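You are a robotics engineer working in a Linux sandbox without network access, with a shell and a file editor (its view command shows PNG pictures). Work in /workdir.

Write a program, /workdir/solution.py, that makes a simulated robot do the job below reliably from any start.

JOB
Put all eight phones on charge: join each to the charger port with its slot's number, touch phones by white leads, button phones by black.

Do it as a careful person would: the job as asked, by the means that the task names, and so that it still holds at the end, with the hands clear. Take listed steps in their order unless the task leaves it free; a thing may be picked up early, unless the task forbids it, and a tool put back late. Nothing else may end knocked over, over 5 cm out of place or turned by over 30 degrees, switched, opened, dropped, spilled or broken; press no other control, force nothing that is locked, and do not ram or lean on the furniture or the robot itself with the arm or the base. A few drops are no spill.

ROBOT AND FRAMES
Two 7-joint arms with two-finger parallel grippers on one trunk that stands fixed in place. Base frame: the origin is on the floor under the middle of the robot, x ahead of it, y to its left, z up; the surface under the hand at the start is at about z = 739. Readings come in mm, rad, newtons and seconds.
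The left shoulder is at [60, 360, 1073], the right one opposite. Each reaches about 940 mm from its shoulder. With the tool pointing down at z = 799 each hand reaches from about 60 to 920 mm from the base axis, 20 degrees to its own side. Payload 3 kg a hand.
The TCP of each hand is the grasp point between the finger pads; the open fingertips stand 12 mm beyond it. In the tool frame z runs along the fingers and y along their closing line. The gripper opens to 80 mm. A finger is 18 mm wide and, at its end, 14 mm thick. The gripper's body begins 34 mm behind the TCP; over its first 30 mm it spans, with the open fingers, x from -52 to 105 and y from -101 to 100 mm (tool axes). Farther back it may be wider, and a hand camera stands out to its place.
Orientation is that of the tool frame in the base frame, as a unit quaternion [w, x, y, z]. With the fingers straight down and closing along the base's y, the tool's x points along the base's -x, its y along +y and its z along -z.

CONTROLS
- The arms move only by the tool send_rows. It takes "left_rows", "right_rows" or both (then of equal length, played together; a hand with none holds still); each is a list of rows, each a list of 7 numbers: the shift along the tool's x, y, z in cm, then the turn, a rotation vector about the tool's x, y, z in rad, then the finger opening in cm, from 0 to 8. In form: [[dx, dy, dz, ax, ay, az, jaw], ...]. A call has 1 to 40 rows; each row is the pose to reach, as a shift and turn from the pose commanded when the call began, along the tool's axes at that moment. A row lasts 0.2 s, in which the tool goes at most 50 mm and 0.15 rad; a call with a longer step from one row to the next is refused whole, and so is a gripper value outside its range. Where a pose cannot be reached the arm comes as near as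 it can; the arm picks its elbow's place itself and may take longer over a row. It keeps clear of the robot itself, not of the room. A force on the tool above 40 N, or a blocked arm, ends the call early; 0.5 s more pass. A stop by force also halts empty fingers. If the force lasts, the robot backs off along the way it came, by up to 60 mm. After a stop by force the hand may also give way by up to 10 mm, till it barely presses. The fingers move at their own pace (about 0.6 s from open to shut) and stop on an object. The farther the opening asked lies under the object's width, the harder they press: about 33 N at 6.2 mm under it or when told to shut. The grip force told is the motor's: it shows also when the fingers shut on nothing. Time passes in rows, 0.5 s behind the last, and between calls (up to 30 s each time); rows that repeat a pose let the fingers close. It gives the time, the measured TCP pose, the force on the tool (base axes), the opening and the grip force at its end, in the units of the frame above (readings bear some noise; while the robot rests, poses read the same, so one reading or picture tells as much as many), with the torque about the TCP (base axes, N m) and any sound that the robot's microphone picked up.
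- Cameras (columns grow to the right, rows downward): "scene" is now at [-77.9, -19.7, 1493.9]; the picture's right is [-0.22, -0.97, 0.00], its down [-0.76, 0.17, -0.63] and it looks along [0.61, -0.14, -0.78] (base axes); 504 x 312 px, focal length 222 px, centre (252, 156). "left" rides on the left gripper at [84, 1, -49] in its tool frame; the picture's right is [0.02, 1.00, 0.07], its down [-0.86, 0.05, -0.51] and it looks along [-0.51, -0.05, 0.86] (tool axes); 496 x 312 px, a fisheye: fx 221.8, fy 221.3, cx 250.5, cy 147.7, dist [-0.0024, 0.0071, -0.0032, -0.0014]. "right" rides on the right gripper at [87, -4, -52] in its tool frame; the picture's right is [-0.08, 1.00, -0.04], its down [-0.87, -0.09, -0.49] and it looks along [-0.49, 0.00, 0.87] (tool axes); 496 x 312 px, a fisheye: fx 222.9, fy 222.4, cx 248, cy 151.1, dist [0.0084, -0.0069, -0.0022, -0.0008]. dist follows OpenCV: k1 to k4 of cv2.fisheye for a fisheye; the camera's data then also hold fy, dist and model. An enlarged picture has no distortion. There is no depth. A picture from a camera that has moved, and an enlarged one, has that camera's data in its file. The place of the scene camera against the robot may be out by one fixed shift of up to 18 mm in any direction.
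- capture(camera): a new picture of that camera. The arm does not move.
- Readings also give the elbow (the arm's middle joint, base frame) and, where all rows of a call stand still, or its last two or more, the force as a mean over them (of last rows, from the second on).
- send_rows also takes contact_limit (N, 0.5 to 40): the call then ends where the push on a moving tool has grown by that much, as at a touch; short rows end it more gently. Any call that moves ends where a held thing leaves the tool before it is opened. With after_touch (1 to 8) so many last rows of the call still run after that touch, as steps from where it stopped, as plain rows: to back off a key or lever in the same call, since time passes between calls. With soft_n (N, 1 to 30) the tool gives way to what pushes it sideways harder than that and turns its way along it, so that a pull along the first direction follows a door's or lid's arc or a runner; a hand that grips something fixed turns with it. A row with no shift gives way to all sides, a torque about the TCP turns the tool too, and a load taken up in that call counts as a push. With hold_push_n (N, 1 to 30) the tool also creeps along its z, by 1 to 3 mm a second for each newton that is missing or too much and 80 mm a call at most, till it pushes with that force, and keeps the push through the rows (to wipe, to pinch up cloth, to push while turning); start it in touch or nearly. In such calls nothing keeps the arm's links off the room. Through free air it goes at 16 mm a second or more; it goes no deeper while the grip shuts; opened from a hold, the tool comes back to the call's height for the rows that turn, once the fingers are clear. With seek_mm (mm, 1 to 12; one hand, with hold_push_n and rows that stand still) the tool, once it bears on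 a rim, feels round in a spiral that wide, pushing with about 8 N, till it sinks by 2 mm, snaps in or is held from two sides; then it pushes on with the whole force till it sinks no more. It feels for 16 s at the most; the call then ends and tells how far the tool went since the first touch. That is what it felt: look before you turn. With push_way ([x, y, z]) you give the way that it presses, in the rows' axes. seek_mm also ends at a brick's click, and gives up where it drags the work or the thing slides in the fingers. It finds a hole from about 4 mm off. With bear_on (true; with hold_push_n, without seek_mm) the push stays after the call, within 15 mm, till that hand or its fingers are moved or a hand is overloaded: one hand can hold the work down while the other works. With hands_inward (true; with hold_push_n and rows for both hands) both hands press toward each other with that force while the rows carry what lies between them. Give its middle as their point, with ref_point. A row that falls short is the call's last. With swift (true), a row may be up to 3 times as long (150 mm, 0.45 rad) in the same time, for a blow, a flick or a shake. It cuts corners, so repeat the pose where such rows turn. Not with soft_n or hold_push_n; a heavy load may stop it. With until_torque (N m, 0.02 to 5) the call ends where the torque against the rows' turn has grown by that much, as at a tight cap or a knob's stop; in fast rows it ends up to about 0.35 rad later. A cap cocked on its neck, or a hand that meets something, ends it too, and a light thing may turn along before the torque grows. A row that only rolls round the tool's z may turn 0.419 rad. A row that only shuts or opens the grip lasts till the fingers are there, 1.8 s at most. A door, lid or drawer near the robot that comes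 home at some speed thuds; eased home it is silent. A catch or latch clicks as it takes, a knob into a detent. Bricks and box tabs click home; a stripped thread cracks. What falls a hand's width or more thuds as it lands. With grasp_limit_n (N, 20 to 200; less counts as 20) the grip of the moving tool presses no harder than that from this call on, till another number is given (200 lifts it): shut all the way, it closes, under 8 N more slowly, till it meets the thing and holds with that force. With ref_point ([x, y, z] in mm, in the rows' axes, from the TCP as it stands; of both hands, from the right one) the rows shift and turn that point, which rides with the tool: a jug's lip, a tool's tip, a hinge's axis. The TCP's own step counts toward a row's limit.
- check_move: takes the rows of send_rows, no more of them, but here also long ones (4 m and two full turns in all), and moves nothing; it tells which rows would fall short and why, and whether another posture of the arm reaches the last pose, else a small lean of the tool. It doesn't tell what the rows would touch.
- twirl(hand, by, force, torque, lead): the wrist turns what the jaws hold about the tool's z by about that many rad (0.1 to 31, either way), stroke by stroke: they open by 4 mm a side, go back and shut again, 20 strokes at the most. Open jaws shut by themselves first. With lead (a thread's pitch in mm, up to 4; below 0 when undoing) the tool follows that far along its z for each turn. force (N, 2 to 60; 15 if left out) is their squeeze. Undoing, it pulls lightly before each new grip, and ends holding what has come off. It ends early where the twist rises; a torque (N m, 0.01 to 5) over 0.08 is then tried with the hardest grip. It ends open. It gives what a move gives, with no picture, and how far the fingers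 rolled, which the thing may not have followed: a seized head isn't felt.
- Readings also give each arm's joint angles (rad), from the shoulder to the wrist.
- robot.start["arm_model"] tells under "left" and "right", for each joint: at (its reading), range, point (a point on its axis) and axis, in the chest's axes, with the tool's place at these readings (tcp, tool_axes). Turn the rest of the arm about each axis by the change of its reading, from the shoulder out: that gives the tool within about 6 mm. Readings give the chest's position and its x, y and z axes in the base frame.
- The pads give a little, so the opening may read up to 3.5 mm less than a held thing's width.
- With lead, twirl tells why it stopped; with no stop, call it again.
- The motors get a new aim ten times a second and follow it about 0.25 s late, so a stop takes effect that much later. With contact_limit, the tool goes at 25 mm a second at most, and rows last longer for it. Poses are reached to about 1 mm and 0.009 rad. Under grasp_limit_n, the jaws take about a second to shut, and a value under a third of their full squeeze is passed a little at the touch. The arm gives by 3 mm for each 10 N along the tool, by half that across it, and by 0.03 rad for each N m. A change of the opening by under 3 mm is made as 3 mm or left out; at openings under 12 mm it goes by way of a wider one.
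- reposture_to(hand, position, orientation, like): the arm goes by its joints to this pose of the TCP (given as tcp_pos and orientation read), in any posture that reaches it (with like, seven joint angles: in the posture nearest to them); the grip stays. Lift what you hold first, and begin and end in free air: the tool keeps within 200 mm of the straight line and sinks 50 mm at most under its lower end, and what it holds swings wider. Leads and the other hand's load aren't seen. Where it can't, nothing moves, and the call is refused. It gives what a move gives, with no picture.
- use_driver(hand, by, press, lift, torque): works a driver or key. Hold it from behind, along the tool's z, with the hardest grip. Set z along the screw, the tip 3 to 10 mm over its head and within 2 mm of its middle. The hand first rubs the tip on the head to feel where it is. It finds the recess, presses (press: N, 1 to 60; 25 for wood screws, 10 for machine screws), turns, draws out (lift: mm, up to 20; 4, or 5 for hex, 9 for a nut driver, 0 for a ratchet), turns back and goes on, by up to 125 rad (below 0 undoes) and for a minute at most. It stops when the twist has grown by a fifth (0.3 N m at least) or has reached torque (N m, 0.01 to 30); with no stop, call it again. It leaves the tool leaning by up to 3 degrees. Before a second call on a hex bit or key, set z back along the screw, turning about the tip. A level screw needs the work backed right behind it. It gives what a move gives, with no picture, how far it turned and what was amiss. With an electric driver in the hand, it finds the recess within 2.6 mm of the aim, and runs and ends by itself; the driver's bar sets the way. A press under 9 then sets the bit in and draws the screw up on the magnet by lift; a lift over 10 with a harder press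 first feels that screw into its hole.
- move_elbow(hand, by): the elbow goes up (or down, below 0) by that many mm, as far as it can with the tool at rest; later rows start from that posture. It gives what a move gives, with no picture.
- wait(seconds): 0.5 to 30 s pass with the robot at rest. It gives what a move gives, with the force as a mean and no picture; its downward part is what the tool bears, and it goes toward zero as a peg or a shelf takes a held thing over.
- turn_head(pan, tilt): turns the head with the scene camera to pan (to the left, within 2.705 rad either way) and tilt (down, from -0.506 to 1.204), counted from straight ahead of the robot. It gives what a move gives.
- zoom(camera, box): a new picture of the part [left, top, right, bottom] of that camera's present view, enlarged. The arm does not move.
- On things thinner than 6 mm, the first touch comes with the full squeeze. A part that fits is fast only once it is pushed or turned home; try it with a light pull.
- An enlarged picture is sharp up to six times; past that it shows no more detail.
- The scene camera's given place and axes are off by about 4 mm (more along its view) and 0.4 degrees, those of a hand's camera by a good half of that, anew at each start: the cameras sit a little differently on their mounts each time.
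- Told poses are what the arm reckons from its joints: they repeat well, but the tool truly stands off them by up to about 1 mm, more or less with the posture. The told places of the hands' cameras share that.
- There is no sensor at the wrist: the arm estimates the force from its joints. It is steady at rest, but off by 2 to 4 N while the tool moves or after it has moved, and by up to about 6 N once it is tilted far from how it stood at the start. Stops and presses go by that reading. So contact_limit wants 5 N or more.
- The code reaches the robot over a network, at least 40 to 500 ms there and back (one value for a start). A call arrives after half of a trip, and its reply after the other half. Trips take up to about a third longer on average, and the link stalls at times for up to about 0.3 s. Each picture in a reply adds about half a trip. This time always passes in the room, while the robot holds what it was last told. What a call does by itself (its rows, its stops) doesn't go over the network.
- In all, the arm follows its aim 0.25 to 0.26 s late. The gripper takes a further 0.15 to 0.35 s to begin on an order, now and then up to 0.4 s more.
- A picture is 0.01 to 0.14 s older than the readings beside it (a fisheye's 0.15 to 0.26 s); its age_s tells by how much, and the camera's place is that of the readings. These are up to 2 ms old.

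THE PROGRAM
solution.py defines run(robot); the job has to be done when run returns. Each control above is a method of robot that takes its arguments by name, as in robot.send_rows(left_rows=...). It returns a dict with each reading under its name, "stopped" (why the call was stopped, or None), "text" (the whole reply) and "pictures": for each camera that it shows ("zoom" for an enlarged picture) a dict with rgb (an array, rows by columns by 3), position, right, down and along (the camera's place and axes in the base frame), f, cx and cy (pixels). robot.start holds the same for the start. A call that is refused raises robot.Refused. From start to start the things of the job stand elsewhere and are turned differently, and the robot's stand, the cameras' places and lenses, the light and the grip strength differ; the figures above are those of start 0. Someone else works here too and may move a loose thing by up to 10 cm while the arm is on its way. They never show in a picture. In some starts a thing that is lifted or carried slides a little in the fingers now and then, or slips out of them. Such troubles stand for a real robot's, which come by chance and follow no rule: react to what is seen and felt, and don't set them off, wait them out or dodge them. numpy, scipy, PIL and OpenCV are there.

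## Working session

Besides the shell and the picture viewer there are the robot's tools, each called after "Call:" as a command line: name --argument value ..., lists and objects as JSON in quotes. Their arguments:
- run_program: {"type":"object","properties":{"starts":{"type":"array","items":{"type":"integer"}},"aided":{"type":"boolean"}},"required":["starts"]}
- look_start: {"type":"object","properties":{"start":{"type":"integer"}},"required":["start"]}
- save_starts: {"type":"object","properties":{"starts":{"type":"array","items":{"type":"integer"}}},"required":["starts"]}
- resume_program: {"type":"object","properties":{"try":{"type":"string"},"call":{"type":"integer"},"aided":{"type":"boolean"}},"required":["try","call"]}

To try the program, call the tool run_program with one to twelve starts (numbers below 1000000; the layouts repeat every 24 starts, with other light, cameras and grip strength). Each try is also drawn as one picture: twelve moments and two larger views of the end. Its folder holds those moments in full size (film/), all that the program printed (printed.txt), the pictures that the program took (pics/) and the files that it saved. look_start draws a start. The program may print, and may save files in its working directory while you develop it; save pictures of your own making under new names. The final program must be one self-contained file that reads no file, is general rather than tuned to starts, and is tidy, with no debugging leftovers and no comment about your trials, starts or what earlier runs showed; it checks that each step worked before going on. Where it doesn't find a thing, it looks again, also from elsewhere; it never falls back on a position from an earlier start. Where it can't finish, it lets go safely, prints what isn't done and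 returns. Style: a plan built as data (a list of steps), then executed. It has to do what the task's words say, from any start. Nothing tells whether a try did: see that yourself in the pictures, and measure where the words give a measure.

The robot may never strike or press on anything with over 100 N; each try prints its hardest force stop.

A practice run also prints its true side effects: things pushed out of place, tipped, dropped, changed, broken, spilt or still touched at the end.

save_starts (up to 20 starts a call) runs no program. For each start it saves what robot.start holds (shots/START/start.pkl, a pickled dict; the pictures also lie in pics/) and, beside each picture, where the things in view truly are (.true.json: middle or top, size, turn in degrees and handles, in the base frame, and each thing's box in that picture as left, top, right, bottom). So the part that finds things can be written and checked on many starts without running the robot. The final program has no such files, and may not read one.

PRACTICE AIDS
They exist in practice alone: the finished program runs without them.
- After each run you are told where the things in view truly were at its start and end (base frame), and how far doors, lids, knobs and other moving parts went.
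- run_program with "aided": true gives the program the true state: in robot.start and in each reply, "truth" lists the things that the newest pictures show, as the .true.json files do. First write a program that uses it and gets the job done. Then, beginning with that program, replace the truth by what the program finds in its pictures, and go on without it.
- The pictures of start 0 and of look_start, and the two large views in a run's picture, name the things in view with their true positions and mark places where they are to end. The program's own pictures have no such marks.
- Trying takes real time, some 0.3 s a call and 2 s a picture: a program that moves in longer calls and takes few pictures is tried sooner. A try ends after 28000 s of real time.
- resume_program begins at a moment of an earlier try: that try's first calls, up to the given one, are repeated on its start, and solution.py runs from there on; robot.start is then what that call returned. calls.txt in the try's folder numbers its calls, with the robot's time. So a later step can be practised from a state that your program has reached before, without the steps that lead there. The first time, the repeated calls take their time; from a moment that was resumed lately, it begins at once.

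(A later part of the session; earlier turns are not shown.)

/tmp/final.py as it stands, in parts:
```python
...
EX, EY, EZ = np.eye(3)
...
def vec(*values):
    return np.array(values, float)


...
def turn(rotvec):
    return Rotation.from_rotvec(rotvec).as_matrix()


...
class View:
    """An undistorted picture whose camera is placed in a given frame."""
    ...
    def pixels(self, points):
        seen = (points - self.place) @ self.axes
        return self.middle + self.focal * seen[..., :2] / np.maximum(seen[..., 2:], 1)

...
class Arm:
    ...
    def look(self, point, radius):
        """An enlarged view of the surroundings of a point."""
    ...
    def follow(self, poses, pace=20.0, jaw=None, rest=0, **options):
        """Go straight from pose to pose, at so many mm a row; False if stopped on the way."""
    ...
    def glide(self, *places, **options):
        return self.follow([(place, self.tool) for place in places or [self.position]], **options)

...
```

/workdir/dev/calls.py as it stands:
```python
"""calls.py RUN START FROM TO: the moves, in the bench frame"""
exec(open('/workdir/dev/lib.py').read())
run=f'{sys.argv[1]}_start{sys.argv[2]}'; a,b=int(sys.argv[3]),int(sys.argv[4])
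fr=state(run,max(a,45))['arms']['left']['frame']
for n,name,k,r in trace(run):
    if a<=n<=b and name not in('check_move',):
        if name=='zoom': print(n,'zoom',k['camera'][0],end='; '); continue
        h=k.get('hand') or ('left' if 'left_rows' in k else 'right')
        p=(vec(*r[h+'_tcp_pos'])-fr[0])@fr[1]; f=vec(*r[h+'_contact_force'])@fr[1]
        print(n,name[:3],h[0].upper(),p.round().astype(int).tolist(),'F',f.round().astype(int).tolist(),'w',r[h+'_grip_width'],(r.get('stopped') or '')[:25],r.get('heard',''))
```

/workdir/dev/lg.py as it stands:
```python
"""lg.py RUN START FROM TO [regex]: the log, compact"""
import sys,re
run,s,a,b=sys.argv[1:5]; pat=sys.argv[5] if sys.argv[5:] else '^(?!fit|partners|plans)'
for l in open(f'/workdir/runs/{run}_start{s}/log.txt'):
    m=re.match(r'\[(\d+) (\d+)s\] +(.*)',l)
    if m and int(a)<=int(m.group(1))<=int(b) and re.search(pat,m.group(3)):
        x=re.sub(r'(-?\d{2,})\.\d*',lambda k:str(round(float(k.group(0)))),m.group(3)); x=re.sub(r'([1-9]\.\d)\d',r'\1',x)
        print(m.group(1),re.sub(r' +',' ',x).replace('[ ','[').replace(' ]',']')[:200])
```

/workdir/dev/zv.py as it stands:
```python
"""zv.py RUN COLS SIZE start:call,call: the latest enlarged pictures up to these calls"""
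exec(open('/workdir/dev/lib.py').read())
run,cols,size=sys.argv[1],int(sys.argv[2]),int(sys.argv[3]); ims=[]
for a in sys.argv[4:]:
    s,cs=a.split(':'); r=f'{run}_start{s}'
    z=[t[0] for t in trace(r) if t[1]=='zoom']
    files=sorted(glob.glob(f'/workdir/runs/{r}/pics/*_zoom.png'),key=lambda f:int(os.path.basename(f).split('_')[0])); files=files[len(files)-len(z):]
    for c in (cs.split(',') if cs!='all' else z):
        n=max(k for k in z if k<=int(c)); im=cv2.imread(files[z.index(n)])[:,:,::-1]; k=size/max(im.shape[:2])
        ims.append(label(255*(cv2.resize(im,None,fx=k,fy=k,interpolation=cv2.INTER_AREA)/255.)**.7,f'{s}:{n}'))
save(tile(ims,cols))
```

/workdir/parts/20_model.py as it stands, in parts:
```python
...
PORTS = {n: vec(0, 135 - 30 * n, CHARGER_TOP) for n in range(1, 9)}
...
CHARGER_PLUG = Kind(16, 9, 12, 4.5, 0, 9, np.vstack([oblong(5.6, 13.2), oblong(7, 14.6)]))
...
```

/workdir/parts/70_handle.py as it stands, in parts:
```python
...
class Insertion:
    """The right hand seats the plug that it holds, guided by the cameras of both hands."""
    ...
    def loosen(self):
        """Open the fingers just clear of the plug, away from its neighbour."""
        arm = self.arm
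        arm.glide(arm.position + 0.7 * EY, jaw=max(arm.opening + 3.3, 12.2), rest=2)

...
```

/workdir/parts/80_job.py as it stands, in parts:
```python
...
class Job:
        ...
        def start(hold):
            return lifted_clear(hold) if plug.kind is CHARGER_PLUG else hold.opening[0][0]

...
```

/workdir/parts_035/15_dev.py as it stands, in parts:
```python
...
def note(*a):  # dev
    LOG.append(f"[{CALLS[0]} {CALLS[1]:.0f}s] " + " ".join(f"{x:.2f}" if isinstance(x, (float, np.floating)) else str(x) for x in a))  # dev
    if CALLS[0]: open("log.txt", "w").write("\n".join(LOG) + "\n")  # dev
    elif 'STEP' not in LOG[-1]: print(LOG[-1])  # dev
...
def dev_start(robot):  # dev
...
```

```bash
cd /workdir && sed -n 420,610p parts/70_handle.py
```

```text
            view.place, view.keen = view.place - np.median(errors[-3:], 0), True
        side.take_away(self.background)
        pose, roll = nested(arm.measured(), self.held), 0.84 * (arm.opening > kind.width)
        pose, _ = fit_plug([own], kind, pose, vec(11, 3.5, 0, roll, 0, 0.1), vec(5, 1, 1, 1, 1, 3) / 100)
        pose, score = fit_plug(views, kind, pose, vec(1.5, 0.3, 12, 0, 0.6, 0.01), vec(1, 1, 30, 1, 40, 1) / 100, [side])
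        if score > 0.55:
            self.held = relative(pose, arm.measured())
        return score > 0.55

    def push_on(self, unloaded, most, travel):
        """Push down step by step till the force has grown that much; True once the plug snaps home."""
        arm = self.arm
        for _ in range(int(travel / 2.5)):
            if ("snap" in arm.heard or np.linalg.norm(arm.force - unloaded) > most or self.sunk > self.kind.pin + 7
                    or not arm.glide(arm.position - 2.5 * EZ, pace=1.5)):
                break
            note("  push", self.sunk, arm.force, arm.opening)  # dev
        return "snap" in arm.heard

    def rock(self):
        """Tip a jammed plug a little each way, till it slips on; True if it snaps home."""
        arm, sunk = self.arm, self.sunk
        position, tool = arm.position, arm.tool
        pivot = self.tip + position - arm.measured()[0]
        for axis in (EY, -EY, EX, -EX, 0 * EZ):
            tilt = turn(0.045 * axis)
            arm.follow([(pivot + tilt @ (position - pivot), tilt @ tool)], rest=1)
            note("  rock", axis, self.sunk, arm.force)  # dev
            if "snap" in arm.heard or self.sunk > sunk + 1.5:
                break
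        return "snap" in arm.heard

    def sweep(self, attempt):
        """Skim the tip over the mouth, to push aside a cord that lies across it; later attempts go farther, both ways."""
        if not self.in_charger:
            way = [(9, -24), (-3, 13)] if attempt % 2 else [(9, 24), (-3, -13)]
        elif attempt % 2:
            way = [(20, 14), (-26, 14), (-26, 3), (0, 2.5)]
        else:
            way = [(-38, 14), (22, 14), (22, 3), (0, 2.5)] if attempt else [(-38, 12), (7, 2.5)]
        for depth, (x, y) in [(-14, way[0]), (-1.4, way[0]), *((-0.8, place) for place in way[1:])]:
            self.poise(depth, (max(x, self.stand_off), y), pace=6)

    def probe(self, aside, entered):
        """Lower the plug and push, harder once it has entered; True if it snaps home, and is still lightly pressed."""
        arm, pin = self.arm, self.kind.pin
        self.poise(-1.0 if self.in_charger else -1.9, aside)
        aim = 2 * vec(*aside) - (self.tip - self.mouth)[:2]
        self.poise(-1.0 if self.in_charger else -1.3, aim)
        unloaded = arm.force
        self.poise(5, aim, pace=1.5)
        note("  probe", aside, self.sunk, arm.force - unloaded, self.tip - self.mouth)  # dev
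        snapped = self.push_on(unloaded, 13, pin + 10) or (entered or self.sunk > 1.2) and (
            self.push_on(unloaded, 18, pin + 5) or self.rock() or self.push_on(unloaded, 27, pin + 3))
        if snapped:
            arm.glide(arm.position - 2 * EZ, pace=1)
            note("SEATED", self.kind.width, aside, self.sunk, (arm.force - unloaded)[2], self.tip - self.mouth)  # dev
        arm.glide(vec(*arm.position[:2], arm.measured()[0][2] - 2.5 * snapped), pace=4)
        return snapped

    def loosen(self):
        """Open the fingers just clear of the plug, away from its neighbour."""
        arm = self.arm
        arm.glide(arm.position + 0.7 * EY, jaw=max(arm.opening + 3.3, 12.2), rest=2)

    def press_home(self):
        """Press on the back of a plug that stands part of the way in."""
        arm = self.arm
        note("PRESS HOME", self.sunk)  # dev
        height, above = arm.position[2], self.tip + (self.kind.pin + BODY + 2) * EZ - arm.tool @ vec(9, 0, 12)
        self.loosen()
        arm.glide(vec(*arm.position[:2], above[2]), above, pace=5)
        arm.glide(jaw=6.2, rest=3)
        snapped = self.push_on(arm.force, 29, self.kind.pin + 14)
        arm.glide(above, pace=5)
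        arm.glide(above - 22 * EX, vec(above[0] - 22, above[1], height), pace=8, jaw=14)
        return snapped

    def hover(self):
        """Bring the plug over the mouth till two sights agree; False if the hand can't seat it as it is held."""
        arm, crowded = self.arm, self.in_charger
        self.sight()
        for _ in range(3):
            place, tool = poised(self.mouth, self.kind, self.held, 0.6 * self.kind.pin)
            askew = np.linalg.norm(self.held[1][:, 0] - IN_HAND[1][:, 0])
            if (place[2] - finger_drop(tool) < self.mouth[2] or askew > (0.6 if crowded else 0.35)
                    or askew > 0.25 and not arm.can_follow([(place, tool)], -3)):
                note("ASKEW", place, askew)  # dev
                self.held = IN_HAND
                return False
            if crowded and self.tip[0] < self.mouth[0] - 8:
                self.poise(-HOVER, (-18, 2.5), pace=6)
            self.poise(-HOVER, (0, 2.5 * crowded), pace=6)
            expected = self.tip
            if self.sight() and np.linalg.norm(self.tip - expected) < 2.2:
                break
            note("RESIGHT", self.tip - expected)  # dev
        return True

    def seat(self, above, near):
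        """From a pose above the mouth, by one near it, bring the plug in; True if it snaps home.

        A phone comes up with a plug that has caught in it, so the hand rises no farther till the mouth shows.
        """
        arm, pin, caught = self.arm, self.kind.pin, False
        arm.heard = ""
        for attempt, aside in enumerate(PROBES):
            if not caught:
                carry(arm, [above, near] if attempt else [near], self.kind)
                if not self.hover():
                    continue
                if attempt or not self.kind.pin_round:
                    self.sweep(attempt)
            if self.probe((0, 0) if caught else aside, caught):
                return True
            felt = self.sunk
            if (felt > max(pin / 2, 3.5) - 2 and self.sight() and max(pin / 2, 3.5) < self.sunk < min(felt + 2, pin + 1)
                    and np.linalg.norm((self.tip - self.mouth)[:2]) < 3):
                return self.press_home()
            note("  no snap, sunk", felt, self.sunk, self.tip - self.mouth)  # dev
            arm.glide(arm.position + (HOVER + np.clip(felt, self.sunk, 12)) * EZ, pace=2)
            if not self.in_charger:
                self.sight()
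                caught = not self.mouth_shows
                if caught: note("CAUGHT")  # dev
        if caught:
            self.poise(1)
        return caught and self.press_home()

    def let_go(self):
        """Draw the fingers back off the plug, let its cord fall free, and straighten the hand on the way up."""
        arm, in_charger = self.arm, self.in_charger
        if not arm.jaw:
            self.loosen()
            arm.glide(arm.position + (vec(-30, 0, 6) if in_charger else vec(-20, 0, 4)), pace=8)
        with suppress(Setback):
            arm.other.park()
        for jaw in (38, 59, 80) if in_charger else ():
            arm.glide(arm.position + 12 * EY, jaw=jaw, rest=1)
        self.back_out(*([(-30, 90, 280), (40, -15, 65)] if in_charger else [(-55, 10, 170), (0, 0, 30)]))

    def back_out(self, clear, slack):
        """Go up gently by one shift; where a cord holds a finger back, tip it off at the other."""
        arm = self.arm
        position, tool = arm.position, arm.tool
        way = [(position + shift, turn(EY * angle) @ tool)
               for shift, angle in (((-12, 4, 45), 0.1), ((-26, 10, 128), 0.4), (clear, 0.5))]
        for roll in (0.3, -0.3, 0.5, -0.5):
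            if arm.follow(way, pace=6, contact_limit=7) or not arm.reply["stopped"]:
                return
            note("HOOKED", arm.position, arm.force)  # dev
            tipped = position + slack, turn(EZ * roll) @ tool
            arm.follow([tipped], pace=6, jaw=12, contact_limit=12)
            way = [raised(tipped, 130), way[-1]]
        raise Setback("a cord holds the hand back")


def pull_out(arm, port):
    """Draw a plug out of its port by its sleeve."""
    sleeve = port + vec(-3, 0, BODY + 14), attitude(np.pi, 0)
    opening = [shifted(sleeve, shift) for shift in ((-50, 0, 120), (-26, 0, 20), (-26, 0, 0), (0, 0, 0))]
    note("UNPLUG")  # dev
    arm.other.park()
    if not arm.travel(arm.postures(opening)):
        raise Setback("the hand finds no way to the port")
    reach_and_close(arm, opening, 15)
    arm.follow([raised(sleeve, 24)], pace=2)
    if "pop" in arm.heard:
        carry(arm, opening[:1])
    else:
        release(arm)


def plug_in(arm, kind, chain, ending, mouth):
    """Carry the plug in the right hand to a mouth and seat it there."""
    *approach, near, _ = ending
    carry(arm, [*chain, *approach], kind)
    watch(arm.other, mouth)
    insertion = Insertion(arm, kind, mouth)
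    seated = insertion.seat(approach[-1], near)
    if seated or arm.jaw:
        insertion.let_go()
    else:
        arm.follow([near, *approach[::-1]])
    if not seated:
        raise Setback("the plug does not go in")
```

```bash
cd /workdir && cat parts/10_head.py parts/20_model.py parts/15_dev.py
```

```text
"""Put eight phones on charge: each lead goes into its charger port, then into its phone.

Lengths are in mm. Places are given in the bench frame: its origin lies on the bench
under the middle of the charger's ports, x runs toward the rack, y to the left, z up.
"""
from contextlib import suppress
from dataclasses import dataclass, replace
from itertools import islice

import cv2
import numpy as np
from scipy.optimize import least_squares
from scipy.sparse.csgraph import dijkstra
from scipy.spatial.transform import Rotation

# ---------------------------------------------------------------- geometry

EX, EY, EZ = np.eye(3)
DOWN = np.diag([-1.0, 1.0, -1.0])


def vec(*values):
    return np.array(values, float)


def unit(v):
    return v / (np.linalg.norm(v, axis=-1, keepdims=True) + 1e-12)


def turn(rotvec):
    return Rotation.from_rotvec(rotvec).as_matrix()


def rotvec_of(matrix):
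    return Rotation.from_matrix(matrix).as_rotvec()


def heading(angle):
    return np.stack([np.cos(angle), np.sin(angle), np.zeros_like(angle)], -1)


def bearing(way):
    return np.arctan2(way[1], way[0])


def attitude(camera_side, lift):
    """Tool axes with the camera toward a heading, raised (or lowered) by an angle."""
    return turn(EZ * (camera_side - np.pi)) @ turn(EY * lift) @ DOWN


def plumb(tool):
    """The tool's axes, turned the shortest way till the fingers point down."""
    return turn(unit(np.cross(tool[:, 2], -EZ)) * np.arccos(np.clip(-tool[2, 2], -1, 1))) @ tool


def in_steps(poses, shift, twist):
    """The poses with others between them, at most that many mm and rad apart."""
    track = [poses[0]]
    for (start, was), (end, tool) in zip(poses, poses[1:]):
        change = rotvec_of(was.T @ tool)
        count = int(np.ceil(max(1, np.linalg.norm(end - start) / shift, np.linalg.norm(change) / twist)))
        track += [(start + (end - start) * share, was @ turn(change * share))
                  for share in np.arange(1, count + 1) / count]
    return track


def shifted(pose, shift):
    return pose[0] + shift, pose[1]


def raised(pose, height):
    return shifted(pose, height * EZ)


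def nested(outer, inner):
    return outer[0] + outer[1] @ inner[0], outer[1] @ inner[1]


def relative(pose, outer):
    return (pose[0] - outer[0]) @ outer[1], outer[1].T @ pose[1]


def holding(pose, held):
    """The tool's pose that gives a held thing this pose."""
    tool = pose[1] @ held[1].T
    return pose[0] - tool @ held[0], tool


def wrapped(angle):
    return (angle + np.pi) % (2 * np.pi) - np.pi


def grid(*axes):
    return np.stack(np.meshgrid(*axes, indexing="ij"), -1).astype(float)


def span(half, step):
    count = int(round(half / step))
    return np.arange(-count, count + 1) * float(step)


def ring(corners):
    return np.stack([corners, np.roll(corners, -1, 0)], 1)


def oblong(depth, width):
    corners = [(1, 1), (1, 0), (1, -1), (0, -1), (-1, -1), (-1, 0), (-1, 1), (0, 1)]
    return ring(np.array([(x * depth / 2, y * width / 2, 0) for x, y in corners]))


def circle(diameter):
    return ring(heading(np.arange(12) * np.pi / 6) * diameter / 2)


def box(low, high):
    """An obstacle is a row of its middle, its half sides and the radius by which it is padded."""
    return np.r_[np.add(low, high) / 2, np.subtract(high, low) / 2, 0]


def ball(middle, radius):
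    return np.r_[middle, 0, 0, 0, radius]


def gaps(centres, radii, obstacles):
    """For each obstacle, the smallest distance of each set of spheres (..., n, 3) from it; below 0 inside."""
    beyond = (np.abs(centres - row[:3]) - row[3:6] for row in obstacles)
    return [(np.linalg.norm(out.clip(0), axis=-1) + out.max(-1).clip(None, 0) - row[6] - radii).min(-1)
            for out, row in zip(beyond, obstacles)]


def gap(centres, radii, obstacles):
    return np.min(gaps(centres, radii, obstacles), 0)


class Setback(Exception):
    """A step did not work; it may be tried again."""


# ---------------------------------------------------------------- the equipment

BENCH_HEIGHT = 739.0
BENCH_TOP = np.array([[-180, -458], [308, 450]], float)
CHARGER_TOP = 30.0
PORTS = {n: vec(0, 135 - 30 * n, CHARGER_TOP) for n in range(1, 9)}
SOCKETS = {n: vec(164, 220 - 88 * n, 161) if n <= 4 else vec(92, 572 - 88 * n, 127)
           for n in range(1, 9)}

CHARGER = [box((-31, -128, 0), (25, 128, 30)), box((-14, -152, 0), (12, 152, 7))]
RACK = box((53, -179, 0), (199, 179, 55))
PHONES = [box((84, -158, 0), (100, 158, 127)), box((157, -170, 0), (171, 170, 161))]
MAINS_CORD = box((20, -8, 0), (310, 8, 12))
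FIXTURES = [*CHARGER, RACK, *PHONES,
            box((302, -2000, 0), (900, 2000, 2000)),    # wall
            box((265, -50, 180), (900, 50, 300)),       # wall outlet
            box((-200, 448, 0), (900, 2000, 25)),       # the neighbour's mat
            box((150, 500, 0), (900, 2000, 330)),       # the neighbour's board
            box((-400, -2000, 0), (900, -540, 90))]     # things on the next table
OVER_PHONES = box((80, -145, 0), (175, 145, 200))
WITH_CORDS = [*FIXTURES, box((-40, -130, 0), (60, 130, 130)), box((30, -160, 0), (190, 160, 230))]

BODY, SLEEVE, CORD = 24.0, 8.0, 365.0
BODY_ROUND = 1.3
FOLD = BODY + SLEEVE + CORD / 2   # a cord keeps a bend this far behind a plug's front


@dataclass(eq=False)
class Kind:
    """A kind of plug. Its frame lies where the pin leaves the body, with x toward the tip."""
    width: float
    thick: float
    pin_width: float
    pin_thick: float
    pin_round: float
    pin: float
    rim: np.ndarray


CHARGER_PLUG = Kind(16, 9, 12, 4.5, 0, 9, np.vstack([oblong(5.6, 13.2), oblong(7, 14.6)]))
PHONE_PLUGS = {"white": Kind(12.5, 7, 8.3, 2.6, 0, 6, np.vstack([oblong(3.4, 9), oblong(5.2, 10.8)])),
               "black": Kind(9.5, 9, 3.3, 3.3, 1.65, 14, np.vstack([circle(4.4), circle(6.2)]))}
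COLOURS = {n: "white" if n <= 4 else "black" for n in SOCKETS}
LANDMARKS = ([(place, CHARGER_PLUG.rim) for place in PORTS.values()]
             + [(place, PHONE_PLUGS[COLOURS[n]].rim) for n, place in SOCKETS.items()])


@dataclass(eq=False)
class Plug:
    """A plug that lies on the bench."""
    kind: Kind
    colour: str
    place: np.ndarray
    yaw: float
    likeness: float = 1.0
    pitch: float = 0.0
    roll: float = 0.0
    crossings: tuple = ()   # how far behind it other leads lie on its cord

    @property
    def pose(self):
        return self.place, turn(EZ * self.yaw) @ turn(EY * self.pitch) @ turn(EX * self.roll)

    @property
    def on_edge(self):
        return not self.kind.pin_round and abs(np.sin(self.roll)) > 0.75

    def at(self, ahead):
        return self.place + ahead * heading(self.yaw)


import pickle, time  # dev
np.set_printoptions(precision=2, suppress=True, linewidth=200)  # dev
LOG = []  # dev
CALLS = [0, 0.0]  # dev
def note(*a):  # dev
    LOG.append(f"[{CALLS[0]} {CALLS[1]:.0f}s] " + " ".join(f"{x:.2f}" if isinstance(x, (float, np.floating)) else str(x) for x in a))  # dev
    if CALLS[0]: open("log.txt", "w").write("\n".join(LOG) + "\n")  # dev
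    elif 'STEP' not in LOG[-1]: print(LOG[-1])  # dev
def keep(name, thing):  # dev
    if CALLS[0]: pickle.dump([{k: v for k, v in t.__dict__.items() if k != "blurred"} if isinstance(t, View) else t for t in thing] if isinstance(thing, tuple) else thing, open(f"{name}.pkl", "wb"))  # dev
class Counting:  # dev
    def __init__(self, robot): self._r = robot  # dev
    def __getattr__(self, n):  # dev
        v = getattr(self._r, n)  # dev
        if n in ("start", "Refused"): return v  # dev
        def f(**k):  # dev
            CALLS[0] += 1  # dev
            try: r = v(**k)  # dev
            except self._r.Refused as e: note("REFUSED", n, str(e)[:150]); raise  # dev
            CALLS[1] = r.get("clock", CALLS[1])  # dev
            with open("trace.pkl", "ab") as out: pickle.dump((CALLS[0], n, k, {a: b for a, b in r.items() if a != "pictures"}), out)  # dev
            for p in (r.get("pictures") or {}).values(): p["call"] = CALLS[0]  # dev
            if r.get("stopped") and "contact_limit" not in k: note("STOPPED", n, r["stopped"])  # dev
            if r.get("heard") and r["heard"] != "snap": note("HEARD", n, r["heard"])  # dev
            return r  # dev
        return f  # dev
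RESUME = None  # dev
def snapshot(job, index):  # dev
    start = {k: v for k, v in job.robot.start.items() if k not in ("truth", "text")}  # dev
    start["pictures"] = {n: dict(p, rgb=p["rgb"].shape) for n, p in start["pictures"].items()}  # dev
    keep(f"state{CALLS[0]}", dict(index=index, start=start, job={k: v for k, v in job.__dict__.items() if k not in ("robot", "arms", "left", "right", "lane")},  # dev
         arms={a.name: {k: v for k, v in a.__dict__.items() if k not in ("robot", "other", "reply", "linkage", "random", "lens")} for a in job.arms}))  # dev
def dev_start(robot):  # dev
    robot = Counting(robot)  # dev
    if not RESUME: return robot, Job(robot), 0  # dev
    import base64  # dev
    state, now = pickle.loads(base64.b64decode(RESUME[1])), robot.start  # dev
    for p in state["start"]["pictures"].values(): p["rgb"] = np.zeros(p["rgb"], np.uint8)  # dev
    robot.start = state["start"]  # dev
    job = Job(robot)  # dev
    job.__dict__.update(state["job"])  # dev
    CALLS[:] = RESUME[0], now["clock"]  # dev
    for a in job.arms:  # dev
        a.__dict__.update(state["arms"][a.name])  # dev
        a.reply = now if "left_tcp_pos" in now else robot.wait(seconds=0.5)  # dev
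        a.set_frame(a.frame)  # dev
        a.jaw = min(a.opening, 80)  # dev
    return robot, job, state["index"]  # dev
```

```bash
cd /workdir && cat parts/50_arm.py
```

```text
# ---------------------------------------------------------------- moving an arm

BASE = (np.zeros(3), np.eye(3))
PARKED = vec(-0.75, -0.45, 0, 2.25, 0, 1.35, 0)


def rest_of_robot(own, other, frame):
    """What one arm keeps out of: trunk, head, the arms' bases and the parked other arm."""
    origin, axes = frame
    trunk = [(-150, 0, z, 35) for z in range(800, 1500, 60)] + [(-105, 0, 1490, 70)]
    balls = [ball((vec(*place) - origin) @ axes, radius) for *place, radius in trunk]
    balls += [ball(linkage.points[0] - drop * EZ, 105) for linkage in (own, other) for drop in range(0, 321, 80)]
    tcp, _, points, joint_axes = other.forward(PARKED[None])
    links = other.link_centres(points, joint_axes)[0]
    balls += [ball(shoulder + 60 * EZ, 165) for shoulder in links[:2]] + [ball(tcp[0] + 70 * EZ, 170)]
    return balls + [ball(centre, radius + 45) for centre, radius in zip(links, Linkage.LINK_RADII)]


def distinct(postures, costs, apart, most):
    """Indices of the cheapest postures that differ from each other."""
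    kept, open_costs = [], costs.copy()
    while len(kept) < most and np.isfinite(open_costs).any():
        kept.append(open_costs.argmin())
        open_costs[np.abs(postures - postures[kept[-1]]).max(1) < apart] = np.inf
    return kept


@dataclass
class Way:
    """A hand's poses: an exact path in to where it takes hold, then free air, then an exact path."""
    opening: list
    through: list
    ending: list
    lifts: bool = True   # or else it stays on the bench, and its ending is all of it


class Arm:
    """One arm with its camera, commanded in its own estimate of the bench frame."""

    def __init__(self, robot, name):
        self.robot, self.name = robot, name
        self.side = 1 if name == "left" else -1
        self.other = None
        self.reply = robot.start
        self.jaw = 80.0
        self.heard = ""
        self.mount_error = np.zeros(6)
        self.sight_errors = [0 * EZ], [0 * EZ]   # how far off the camera has seen sockets, and ports
        self.random = np.random.default_rng(0)
        self.set_frame(BASE)
        self.lens = robot.start["pictures"][name]
        camera = View(self.lens, BASE)
        self.lens_place = (camera.place - self.position) @ self.tool
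        self.lens_axes = self.tool.T @ camera.axes

    def set_frame(self, frame):
        start = self.robot.start
        chest = vec(*start["chest position"])
        self.frame = frame
        self.linkage = Linkage(start["arm_model"][self.name], chest, frame)
        self.position, self.tool = self.measured()
        other = Linkage(start["arm_model"]["right" if self.side > 0 else "left"], chest, frame)
        self.body = rest_of_robot(self.linkage, other, frame)

    def reading(self, what):
        return np.array(self.reply[f"{self.name}_{what}"], float)

    def measured(self):
        origin, axes = self.frame
        tool = Rotation.from_quat(np.roll(self.reading("orientation"), -1)).as_matrix()
        return (self.reading("tcp_pos") - origin) @ axes, axes.T @ tool

    @property
    def joints(self):
        return self.reading("joint angles")

    @property
    def opening(self):
        return float(self.reading("grip_width"))

    @property
    def force(self):
        return self.reading("contact_force") @ self.frame[1]

    @property
    def camera_place(self):
        return self.position + self.tool @ self.lens_place

    def look(self, point, radius):
        """An enlarged view of the surroundings of a point."""
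        seen = ((point - self.position) @ self.tool - self.lens_place) @ self.lens_axes
        off_axis = np.arctan2(np.hypot(*seen[:2]), seen[2])
        pixel = vec(self.lens["cx"], self.lens["cy"]) + self.lens["f"] * off_axis * unit(seen[:2])
        half = self.lens["f"] * np.arctan(radius / np.linalg.norm(seen))
        size = vec(*self.lens["rgb"].shape[1::-1])
        box = np.r_[np.clip(pixel - half, 0, size - 30), np.clip(pixel + half, 30, size)]
        reply = self.robot.zoom(camera=self.name, box=[int(round(v)) for v in box])
        return View(reply["pictures"]["zoom"], self.frame, self.mount_error)

    def rows(self, poses):
        rows, twist = [], np.zeros(3)
        for place, tool in poses:
            least = rotvec_of(self.tool.T @ tool)
            twist = min(least, least - 2 * np.pi * unit(least), key=lambda way: np.linalg.norm(way - twist))
            rows.append([*(place - self.position) @ self.tool / 10, *twist, self.jaw / 10])
        return {f"{self.name}_rows": np.array(rows).tolist()}

    def follow(self, poses, pace=20.0, jaw=None, rest=0, **options):
        """Go straight from pose to pose, at so many mm a row; False if stopped on the way."""
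        self.jaw = self.jaw if jaw is None else jaw
        track = in_steps([(self.position, self.tool), *poses], pace, 0.11)[1:]
        track += track[-1:] * rest
        for first in range(0, len(track), 24):
            part = track[first:first + 24]
            self.reply = self.robot.send_rows(**self.rows(part), **options)
            self.heard += self.reply.get("heard", "")
            if self.reply["stopped"] or "out of reach" in self.reply["text"]:
                if not self.reply["stopped"]: note("SHORT", self.reply["text"][:200], self.joints)  # dev
                self.position, self.tool = self.measured()
                return False
            self.position, self.tool = part[-1]
        return True

    def glide(self, *places, **options):
        return self.follow([(place, self.tool) for place in places or [self.position]], **options)

    def swing(self, q):
        """Go by the joints to a posture; False if refused or stopped."""
        position, tool = self.linkage.pose(q)
        origin, axes = self.frame
        quaternion = np.roll(Rotation.from_matrix(axes @ tool).as_quat(), 1)
        try:
            self.reply = self.robot.reposture_to(
                hand=self.name, position=(origin + axes @ position).tolist(),
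                orientation=quaternion.tolist(), like=q.tolist())
        except self.robot.Refused:
            note("  from", self.name, self.joints, "to", q, position)  # dev
            self.reply = {**self.reply, "stopped": None}
            return False
        self.heard += self.reply.get("heard", "")
        self.position, self.tool = self.measured() if self.reply["stopped"] else (position, tool)
        return not self.reply["stopped"]

    def spheres(self, q):
        tcp, tool, points, axes = self.linkage.forward(q)
        centres = np.concatenate([self.linkage.link_centres(points, axes), placed(HAND, tcp, tool)], 1)
        return centres, np.r_[Linkage.LINK_RADII, HAND[:, 3]]

    def bulk(self):
        """The arm as it stands, as obstacles for the other one."""
        centres, radii = self.spheres(self.joints[None])
        balls = [ball(centre, radius + 8) for centre, radius in zip(centres[0], radii) if radius > 15]
        gripper = [vec(0, y, -70) for y in (-72, -24, 24, 72)] + [vec(0, 0, -25)]
        return balls + [ball(self.position + self.tool @ place, 40) for place in gripper]

    def rooms(self, q, obstacles):
        """The gaps of each posture to the bench, to each obstacle and to the robot with its other arm parked."""
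        centres, radii = self.spheres(q)
        links = np.arange(len(radii)) < len(Linkage.LINK_RADII)
        padded = radii + 10 * links
        rooms = [(centres[..., 2] - padded).min(1) + 3, *gaps(centres, padded, obstacles),
                 gap(centres[:, links], radii[links], [OVER_PHONES])]
        centres, radii = centres[:, radii > 15], radii[radii > 15]
        from_shoulder = np.linalg.norm(centres[:, None, 8:] - centres[:, :2, None], axis=-1)
        rooms += [(from_shoulder - radii[8:]).min((1, 2)) - 93, gap(centres[:, 4:], radii[4:], self.body)]
        return np.column_stack(rooms)

    def room(self, q, obstacles):
        return self.rooms(q, obstacles).min(1)

    def strains(self, q, track, obstacles=FIXTURES, least_room=0):
        """How hard rows along the track would be from each posture; endless if they would fail."""
        worst = np.zeros(len(q))
        for pose in track if len(q) else ():
            was, (q, good) = q, self.linkage.inverse(q, *pose, 6)
            good &= (np.abs(q - was).max(1) < 0.7) & (self.room(q, obstacles) > least_room)
            worst = np.maximum(worst, np.where(good, self.linkage.strain(q), np.inf))
            if np.isinf(worst).all():
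                break
        return worst

    def postures(self, poses, obstacles=FIXTURES):
        """Postures at the first pose from which rows lead on through the rest, the handiest first."""
        linkage, track = self.linkage, in_steps(poses, 40, 0.25)
        if min(hand_gap(pose, obstacles) for pose in track) <= 0:
            return np.zeros((0, 7))
        seeds = np.vstack([self.joints, self.joints + self.random.normal(0, 0.7, (24, 7)),
                           self.random.uniform(linkage.low, linkage.high, (70, 7))]).clip(linkage.low, linkage.high)
        q = np.vstack([q[good] for q, good in (linkage.inverse(seeds, *track[0], 35, ease) for ease in (0, 0.1))])
        costs = 8 * self.strains(q, track, obstacles) + np.linalg.norm(q - self.joints, axis=1)
        return q[distinct(q, costs, 0.25, 20)]

    def plans(self, way, last=None):
        """Chains of postures from where the way's opening begins to where its ending does, and their costs."""
        linkage = self.linkage
        if not len(self.postures(way.opening[-1:])):
            return np.zeros((0, 1, 7)), vec()
        last = self.postures(way.ending) if last is None else last[None]
        chains, costs = last[:, None], self.strains(last, in_steps(way.ending, 40, 0.25), least_room=-6)
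        stations = in_steps([way.opening[0], *way.through, way.ending[0]], 125, 0.55)[:-1]
        for index, (place, tool) in list(enumerate(stations))[::-1]:
            if not len(chains):
                break
            parents = np.arange(240) % len(chains)
            wild = self.random.uniform(0, 1, (2, 240, 1)) * (np.arange(240) >= len(chains))[:, None]
            chains, costs = chains[parents], costs[parents]
            jitter = wild[0] * self.random.normal(0, 0.5, (240, 7))
            tilts = wild[1] * self.random.normal(0, 0.25 * (index > 0), (240, 3))
            q, good = linkage.inverse(chains[:, 0] + jitter, place, turn(tilts) @ tool, 11)
            step = np.abs(q - chains[:, 0]).max(1)
            room = np.minimum(self.room(q, FIXTURES), self.room((q + chains[:, 0]) / 2, FIXTURES))
            tolls = (0.05 * (linkage.strain(q) + step ** 2) + 0.3 * np.linalg.norm(tilts, axis=1)
                     + 0.002 * (25 - room).clip(0))
            costs = np.where(good & (step < 0.9) & (room > 0), costs + tolls, np.inf)
            kept = distinct(q, costs, 0.3, 40)
            chains, costs = np.concatenate([q[kept, None], chains[kept]], 1), costs[kept]
        costs = costs + self.strains(chains[:, 0], in_steps(way.opening, 40, 0.25))
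        kept = distinct(chains[:, 0], costs, 0.1, 30)
        return chains[kept], costs[kept]

    def onward(self, through, ending):
        """A chain of postures from here through free air to where the ending begins; empty if there is none."""
        chains, _ = self.plans(Way(ending, through[::-1], [(self.position, self.tool)]), self.joints)
        return list(chains[0][-2::-1]) if len(chains) else []

    def route(self, goal, obstacles, margin):
        """A few postures that lead to the goal, found on a roadmap of raised postures between.

        The obstacles begin with the fixtures, which always get a wide berth.
        """
        linkage, random = self.linkage, self.random
        ends = np.array([self.joints, goal])
        tips, end_rooms = linkage.forward(ends)[0], self.rooms(ends, obstacles)
        margins = np.where(np.arange(end_rooms.shape[1]) <= len(FIXTURES), 16 + margin / 2, margin)
        share = random.uniform(-0.3, 1.3, (70, 1)).clip(0, 1)
        wild = random.uniform(0, 1, (70, 1)) ** 2
        places = tips[0] + share * (tips[1] - tips[0]) + wild * random.normal(0, 100, (70, 3))
        places[:, 2] = random.uniform(places[:, 2].clip(0, 420), 480)
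        nodes = ends[0] + share * (ends[1] - ends[0]) + wild * random.normal(0, 0.7, (70, 7))
        nodes = linkage.inverse(nodes.clip(linkage.low, linkage.high), places, None, 16, 0.05)[0]
        nodes = np.vstack([ends, nodes[(self.rooms(nodes, obstacles) > margins).all(1)]])

        def passable(start, end):
            q = np.linspace(start, end, 3 + int(np.abs(end - start).max() / 0.06))
            tcp, tool = linkage.forward(q)[:2]
            needed = (end_rooms - 3 + 0.1 * np.linalg.norm(tcp[:, None] - tips, axis=-1, keepdims=True)).min(1)
            stray = np.linalg.norm(tcp[:, None] - np.linspace(tcp[0], tcp[-1], 20), axis=-1).min(1)
            return (stray.max() < 130 and tool[:, 2, 2].max() < max(0, *tool[[0, -1], 2, 2] + 0.05)
                    and tcp[:, 2].min() > tcp[[0, -1], 2].min() - 30
                    and (self.rooms(q, obstacles) >= np.minimum(needed, margins)).all())

        tolls = 0.25 + 2 * linkage.strain(nodes)
        lengths = np.linalg.norm(nodes[:, None] - nodes, axis=-1) + tolls + tolls[:, None]
        while True:
            toward_goal = dijkstra(lengths, indices=1, return_predecessors=True)[1]
            way = [0]
            while way[-1] != 1:
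                if toward_goal[way[-1]] < 0:
                    return None
                way.append(toward_goal[way[-1]])
            shut = [(i, j) for i, j in zip(way, way[1:]) if not passable(nodes[i], nodes[j])]
            if not shut:
                return nodes[way[1:]]
            for i, j in shut:
                lengths[i, j] = lengths[j, i] = 0

    def edge_over(self, q, obstacles):
        """Go by rows to where a posture has the tool, if that way is free."""
        pose = self.linkage.pose(q)
        passed = [self.joints[None]]
        for step in in_steps([(self.position, self.tool), pose], 20, 0.11):
            passed.append(self.linkage.inverse(passed[-1], *step, 6)[0])
        rooms = self.rooms(np.vstack(passed), obstacles)
        note("edge_over", rooms.min(), passed[-1][0] - q)  # dev
        return (rooms > np.minimum(10, rooms[[0, -1]].min(0) - 3)).all() and self.follow([pose])

    def can_follow(self, poses, least_room=-6):
        poses = [(self.position, self.tool), *poses]
        if np.isinf(self.strains(self.joints[None], in_steps(poses, 40, 0.25), least_room=least_room)[0]):
            return False
        reply = self.robot.check_move(**self.rows(in_steps(poses, 1000, 0.6)[1:41]))
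        if "every row" not in reply["text"]: note("CANNOT", reply["text"])  # dev
        return "fall short" not in reply["text"]

    def travel(self, goals, obstacles=WITH_CORDS):
        """Go through free air to one of the postures."""
        obstacles = obstacles + self.other.bulk()
        for goal in goals[:3]:
            for margin in (20, 20, 12, 5, 0):
                stops = self.route(goal, obstacles, margin)
                if stops is None:
                    note("no route", margin, self.joints, goal)  # dev
                    continue
                if all(self.swing(q) or not self.reply["stopped"] and self.edge_over(q, obstacles) for q in stops):
                    return True
                if self.reply["stopped"]:
                    raise Setback(f"the {self.name} arm met something on its way")
                if margin < 20:
                    break
        return False

    def park(self):
        for obstacles in (WITH_CORDS, WITH_CORDS, FIXTURES, FIXTURES):
            if np.abs(self.joints - PARKED).max() < 0.2 or self.travel([PARKED] * 2, obstacles):
                return
            note("NOPARK", self.name, self.position)  # dev
            self.glide(self.position + vec(-15, 15 * self.side, 50), pace=5, contact_limit=10)
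        raise Setback(f"the {self.name} arm finds no way back")

    def set_out(self, way, chains, costs):
        """Go to the beginning of a way; returns the chain of postures that leads on from there, if any."""
        costs = costs + np.linalg.norm(chains[:, 0] - self.joints, axis=1) / 10
        for chain in chains[distinct(chains[:, 0], costs, 0.4, 3)]:
            if self.travel(chain[:1]) and self.can_follow(way.opening[1:]):
                return list(chain)
        return []


def best_plans(choices):
    """Of some arms with a way each, those that have plans, with these; an easy one ends the search."""
    found = []
    for arm, way in choices:
        chains, costs = arm.plans(way)
        note("plans", arm.name, costs[:3])  # dev
        if len(costs):
            found.append((arm, way, chains, costs))
            if costs[0] < 0.4 + 0.1 * len(found):
                break
    return sorted(found, key=lambda plan: plan[3][0])


def begin(arm, way):
    """Go to the beginning of a way; returns the chain of postures that leads on from there."""
    for plan in best_plans([(arm, way)] * 3):
        chain = arm.set_out(*plan[1:])
        if chain:
            return chain
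    raise Setback(f"the {arm.name} hand finds no way for the plug")
```

```bash
cd /workdir && python dev/lg.py 035 68 850 900 | cut -c1-200 | head -50; python dev/calls.py 035 68 866 895 | cut -c1-220; cat dev/x_link.py; cat dev/mk.py; cat dev/zl.py
```

```text
851 watch 1.4 [-2.9 182 162] [-1.1 1.1 1.2 2.6 -1.9 0.34 -0.53]
855 mouth [0.36 -0.32 0.97] 0.73
855 mouth [-1.4 -0.41 1.3] 0.72
859 mouth [0.27 -0.16 0.91] 0.71
859 mouth [-1.2 -0.34 1.1] 0.66
865 probe (0, 0) 2.8 [-2.4 -1.4 7.6] [-0.22 -0.37 -2.8]
866 push 4.0 [-4.6 3.1 9.9] 15
867 push 5.1 [-4.9 3.8 13] 15
868 push 8.5 [-3.5 3.7 11] 15
869 SEATED 16 (0, 0) 9.3 16 [0.02 -0.23 -9.3]
879 HOOKED [-42 24 88] [0.49 -0.31 -3.5]
881 HOOKED [5.3 6.3 146] [-1.0 0.32 -1.7]
883 HOOKED [3.9 5.3 146] [-2.3 2.0 -3.4]
885 HOOKED [5. 6.9 147] [-1.0 -0.38 -2.3]
886 SETBACK a cord holds the hand back
886 setback a cord holds the hand back
886 STEP connect 5
886 no route 20 [-0.73 -1.1 1.9 2.6 1.1 0.43 0.74] [-0.75 -0.45 0. 2.2 0. 1.3 0.]
887 HEARD reposture_to pop
895 identify black 9.5 0.97 is 9.5 0.46 0.60 [-103 119 2.9] [113 17 36]
896 identify black 9.5 0.76 is 9.5 0.35 0.36 [-40 -37 2.9] [-64 17 -21]
896 plugs [(9.5, -103, 119, 113, 36, 0.97)]
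866 sen R [-6, -15, 63] F [-5, 3, 10] w 15.2  
867 sen R [-6, -15, 62] F [-5, 4, 13] w 15.2  
868 sen R [-6, -15, 59] F [-4, 4, 11] w 15.2  snap
869 sen R [-6, -15, 58] F [-4, 4, 15] w 15.2  
870 sen R [-6, -15, 58] F [-4, 4, 9] w 15.2  
871 sen R [-6, -14, 56] F [-2, 3, 4] w 18.5  
872 sen R [-35, -15, 62] F [1, 1, 0] w 18.9  
873 rep L [66, 283, 123] F [2, -2, -3] w 25.2  
874 rep L [-37, 377, 357] F [0, 0, 1] w 25.2  
875 rep L [-36, 755, 443] F [0, 0, -1] w 25.2  
876 sen R [-35, -3, 62] F [1, 0, -1] w 38.1  
877 sen R [-35, 9, 62] F [-1, -1, -1] w 58.8  
878 sen R [-35, 21, 62] F [-1, -1, 0] w 79.9  
879 sen R [-42, 24, 88] F [0, 0, -3] w 79.9 stopped in row 7 (right h 
880 sen R [5, 6, 127] F [-2, 3, -2] w 11.5  
881 sen R [5, 6, 146] F [-1, 0, -2] w 11.5 stopped in row 5 (right h 
882 sen R [4, 6, 128] F [-2, 0, 0] w 11.5  
883 sen R [4, 5, 146] F [-2, 2, -3] w 11.5 stopped in row 5 (right h 
884 sen R [5, 7, 127] F [-1, 1, 2] w 11.5  
885 sen R [5, 7, 147] F [-1, 0, -2] w 11.5 stopped in row 5 (right h 
886 sen R [4, 6, 127] F [0, 2, -1] w 11.5  
887 rep R [-57, -15, 310] F [-1, 1, 1] w 11.5  pop
888 rep R [-61, -531, 443] F [0, 0, 0] w 11.5  
889 rep L [0, 215, 390] F [0, 1, 0] w 25.2  
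890 zoom l; 891 zoom l; 892 zoom l; 893 zoom l; 894 zoom l; 895 zoom l; 
def run(robot):
    robot, job, first = dev_start(robot)
    job.index = first
    snapshot(job, first)
    v = View(robot.start["pictures"]["scene"], job.left.frame)
    c = v.pixels(vec(60, -300, 100)).round().astype(int)
    R = job.right
    f = R.swing
    def g(q):
        r = f(q)
        if R.jaw == 0 and R.position[1] < -250: robot.zoom(camera="scene", box=np.r_[c - (60, 60), c + (60, 60)].clip(0, (504, 312, 504, 312)).tolist()); R.look(R.position - 250 * EZ, 200)
        if R.jaw == 0 and R.position[1] > -250: raise KeyboardInterrupt
        return r
    R.swing = g
    chart = survey(job.arms, -1, OVER_LANE, "black")
    for p in chart.chargers: p.crossings = job.crossings(chart, p)
    try: job.lay_ready(chart, chart.chargers)
    except KeyboardInterrupt: pass
"""mk.py [run call] [extra.py]: builds solution.py, with the state for a resume"""
import sys,glob,base64,re
a=sys.argv[1:]
src=''.join(open(f).read() for f in sorted(glob.glob('/workdir/parts/*.py')))
if a and a[-1].endswith('.py'): src+='\n'+open(a.pop()).read()
if a:
    run,call=a[0],int(a[1])
    n=max(k for k in (int(re.findall(r'state(\d+)',f)[0]) for f in glob.glob(f'/workdir/runs/{run}/state*.pkl')) if k<=call)
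    src=src.replace('RESUME = None',f'RESUME = ({call}, {base64.b64encode(open(f"/workdir/runs/{run}/state{n}.pkl","rb").read())!r})')
    print('state',n)
compile(src,'solution.py','exec')
open('/workdir/solution.py','w').write(src)
"""zl.py RUN START FROM COLS SIZE [camera]: all enlarged pictures from a call on"""
exec(open('/workdir/dev/lib.py').read())
run,s,a=sys.argv[1:4]; z=[(t[2]['camera'],t[0]) for t in trace(f'{run}_start{s}') if t[1]=='zoom' and t[0]>=int(a) and t[2]['camera'] in (sys.argv[6] if sys.argv[6:] else 'leftrightscene')]
os.system(f"python dev/zv.py {run} {sys.argv[4]} {sys.argv[5]} {s}:"+','.join(str(c) for _,c in sorted(z)))
```

```bash
cd /workdir && cat parts/30_kin.py | sed -n 1,40p; ls runs/035_start68 | head -20; ls runs/035_start68/film; df -h . | tail -1
```

```text
# ---------------------------------------------------------------- the arm's shape and reach

def hand_spheres():
    """Rows of x, y, z, radius in the tool frame that cover the gripper, opened to 22 mm."""
    body = [(x, y, z, 5) for y in np.linspace(-97, 97, 17)
            for x, z in ((-14, -39), (14, -39), (-21, -62), (21, -62), (-20, -115), (20, -115))]
    back_box = [(-50, y, z, 2) for y in (-16, 0, 16) for z in (-53, -70, -86)]
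    camera = [(93, 0, -63, 20), (68, 0, -78, 9), (48, 0, -88, 9)]
    wrist = [(0, 0, z, 50) for z in (-135, -170, -207, -240)] + [(0, y, -138, 30) for y in (-62, 62)]
    fingers = [(x, side * y, z, 2) for side in (-1, 1) for x in (-7, 7)
               for y, z in ((10, 10), (23, 10), (23, -6), (35, -24))]
    return np.array(fingers + body + back_box + camera + wrist, float)


HAND, FINGERS = hand_spheres(), slice(16)


def placed(spheres, position, axes):
    return position[..., None, :] + spheres[:, :3] @ np.swapaxes(axes, -1, -2)


def hand_gap(pose, obstacles, jaw=22):
    spheres = HAND.copy()
    spheres[FINGERS, 1] += np.sign(spheres[FINGERS, 1]) * (jaw - 22) / 2
    return gap(placed(spheres, *pose), HAND[:, 3], obstacles)


class Linkage:
    """Forward and inverse kinematics of one arm, for many postures at once."""

    LINK_RADII = vec(70, 70, 62, 62, 62, 62, 58, 58, 36, 36, 52, 52)

    def __init__(self, model, chest, frame):
        origin, axes = frame
        self.zero = np.array(model["at"])
        self.low, self.high = np.array(model["range"]).T
        self.points = (np.array(model["point"]) + chest - origin) @ axes
        self.axes = unit(np.array(model["axis"]) @ axes)
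        self.tcp = (np.array(model["tcp"]) + chest - origin) @ axes
        self.tool = axes.T @ np.array(model["tool_axes"]).T
calls.txt
chartL0050.png
chartL0146.png
chartL0190.png
chartL0201.png
chartL0250.png
chartL0327.png
chartL0356.png
chartL0452.png
chartL0526.png
chartL0583.png
chartL0673.png
chartL0746.png
chartL0800.png
chartL0894.png
chartL0902.png
chartL0936.png
chartL0957.png
chartL0980.png
chartL0996.png
00_0s.png
01_82s.png
02_136s.png
03_272s.png
04_534s.png
05_735s.png
06_1016s.png
07_1251s.png
08_1707s.png
09_2327s.png
10_2587s.png
11_2947s.png
/dev/vda        252G   11G   71G  13% /
```

```bash
cd /workdir && cat > dev/x_hook.py <<'EOF'
def run(robot):
    robot, job, first = dev_start(robot)
    job.index = first
    L, R = job.arms
    v = View(robot.start["pictures"]["scene"], job.left.frame)
    c = v.pixels(vec(20, -40, 110)).round().astype(int)
    def shots():
        L.look(vec(10, -30, 130), 130)
        R.look(vec(0, -45, 90), 90)
    R.jaw = 0
    ins = Insertion(R, CHARGER_PLUG, PORTS[5])
    shots()
    ins.loosen()
    R.glide(R.position + vec(-30, 0, 6), pace=8)
    shots()
    for jaw in (38, 59, 80):
        R.glide(R.position + 12 * EY, jaw=jaw, rest=1)
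    shots()
    position, tool = R.position, R.tool
    way = [(position + shift, turn(EY * angle) @ tool) for shift, angle in (((-12, 4, 45), 0.1), ((-26, 10, 128), 0.4))]
    R.follow(way, pace=6, contact_limit=7)
    note("at", R.position, R.reply["stopped"])
    shots()
    robot.zoom(camera="scene", box=np.r_[c - (45, 45), c + (45, 45)].clip(0, (504, 312, 504, 312)).tolist())
EOF
python dev/mk.py 035_start68 870 dev/x_hook.py
```

```text
state 739
```

Call:
resume_program --try "035_start68" --call 870

```text
start 68: the program ran to its end; ended at 1342 s after 16 calls; force stops 0; side effects: ch lead7 is still touched; picture: runs/038_start68/film.png
truly, at the start (base frame, mm): charging lead middle [427.0, 264.0, 739.0]; charger plug middle [441.0, 156.0, 741.0], turned -161.0 degrees; phone plug middle [481.0, 166.0, 740.0], turned -160.0 degrees; charging lead middle [544.0, 240.0, 738.0]; charger plug middle [548.0, 129.0, 741.0], turned -167.0 degrees; phone plug middle [589.0, 140.0, 740.0], turned -167.0 degrees; charging lead middle [509.0, -492.0, 738.0]; charger plug middle [460.0, -393.0, 741.0], turned 16.0 degrees; phone plug middle [500.0, -382.0, 740.0], turned 16.0 degrees; charging lead middle [572.0, -463.0, 738.0]; charger plug middle [546.0, -356.0, 741.0], turned 3.0 degrees; phone plug middle [588.0, -355.0, 740.0], turned 3.0 degrees; charging lead middle [275.0, 90.0, 738.0]; charger plug middle [279.0, -21.0, 741.0], turned -167.0 degrees; phone plug middle [320.0, -14.0, 741.0], turned -167.0 degrees; charging lead middle [374.0, 211.0, 738.0]
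truly, at the end (base frame, mm): charging lead middle [422.0, 262.0, 738.0]; charger plug middle [440.0, 155.0, 741.0], turned -157.0 degrees; phone plug middle [481.0, 166.0, 740.0], turned -160.0 degrees; charging lead middle [544.0, 240.0, 738.0]; charger plug middle [548.0, 129.0, 741.0], turned -167.0 degrees; phone plug middle [589.0, 140.0, 740.0], turned -167.0 degrees; charging lead middle [509.0, -492.0, 738.0]; charger plug middle [460.0, -393.0, 741.0], turned 16.0 degrees; phone plug middle [500.0, -382.0, 740.0], turned 16.0 degrees; charging lead middle [572.0, -463.0, 738.0]; charger plug middle [546.0, -356.0, 741.0], turned 3.0 degrees; phone plug middle [588.0, -355.0, 740.0], turned 3.0 degrees; charging lead middle [479.0, -251.0, 832.0]; charger plug middle [417.0, -216.0, 778.0], turned -89.0 degrees; phone plug middle [510.0, -240.0, 872.0], turned -178.0 degrees; charging lead middle [464.0, -210.0, 842.0]
```

```bash
cd /workdir; python dev/zl.py 038 68 872 3 520; cat runs/038_start68/log.txt | cut -c1-150
```

```text
[883 1341s] at [-42.56  24.55  89.93] stopped in row 7 (right hand): the force on the tool changed by as much as was asked; the commanded pose now lie
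```

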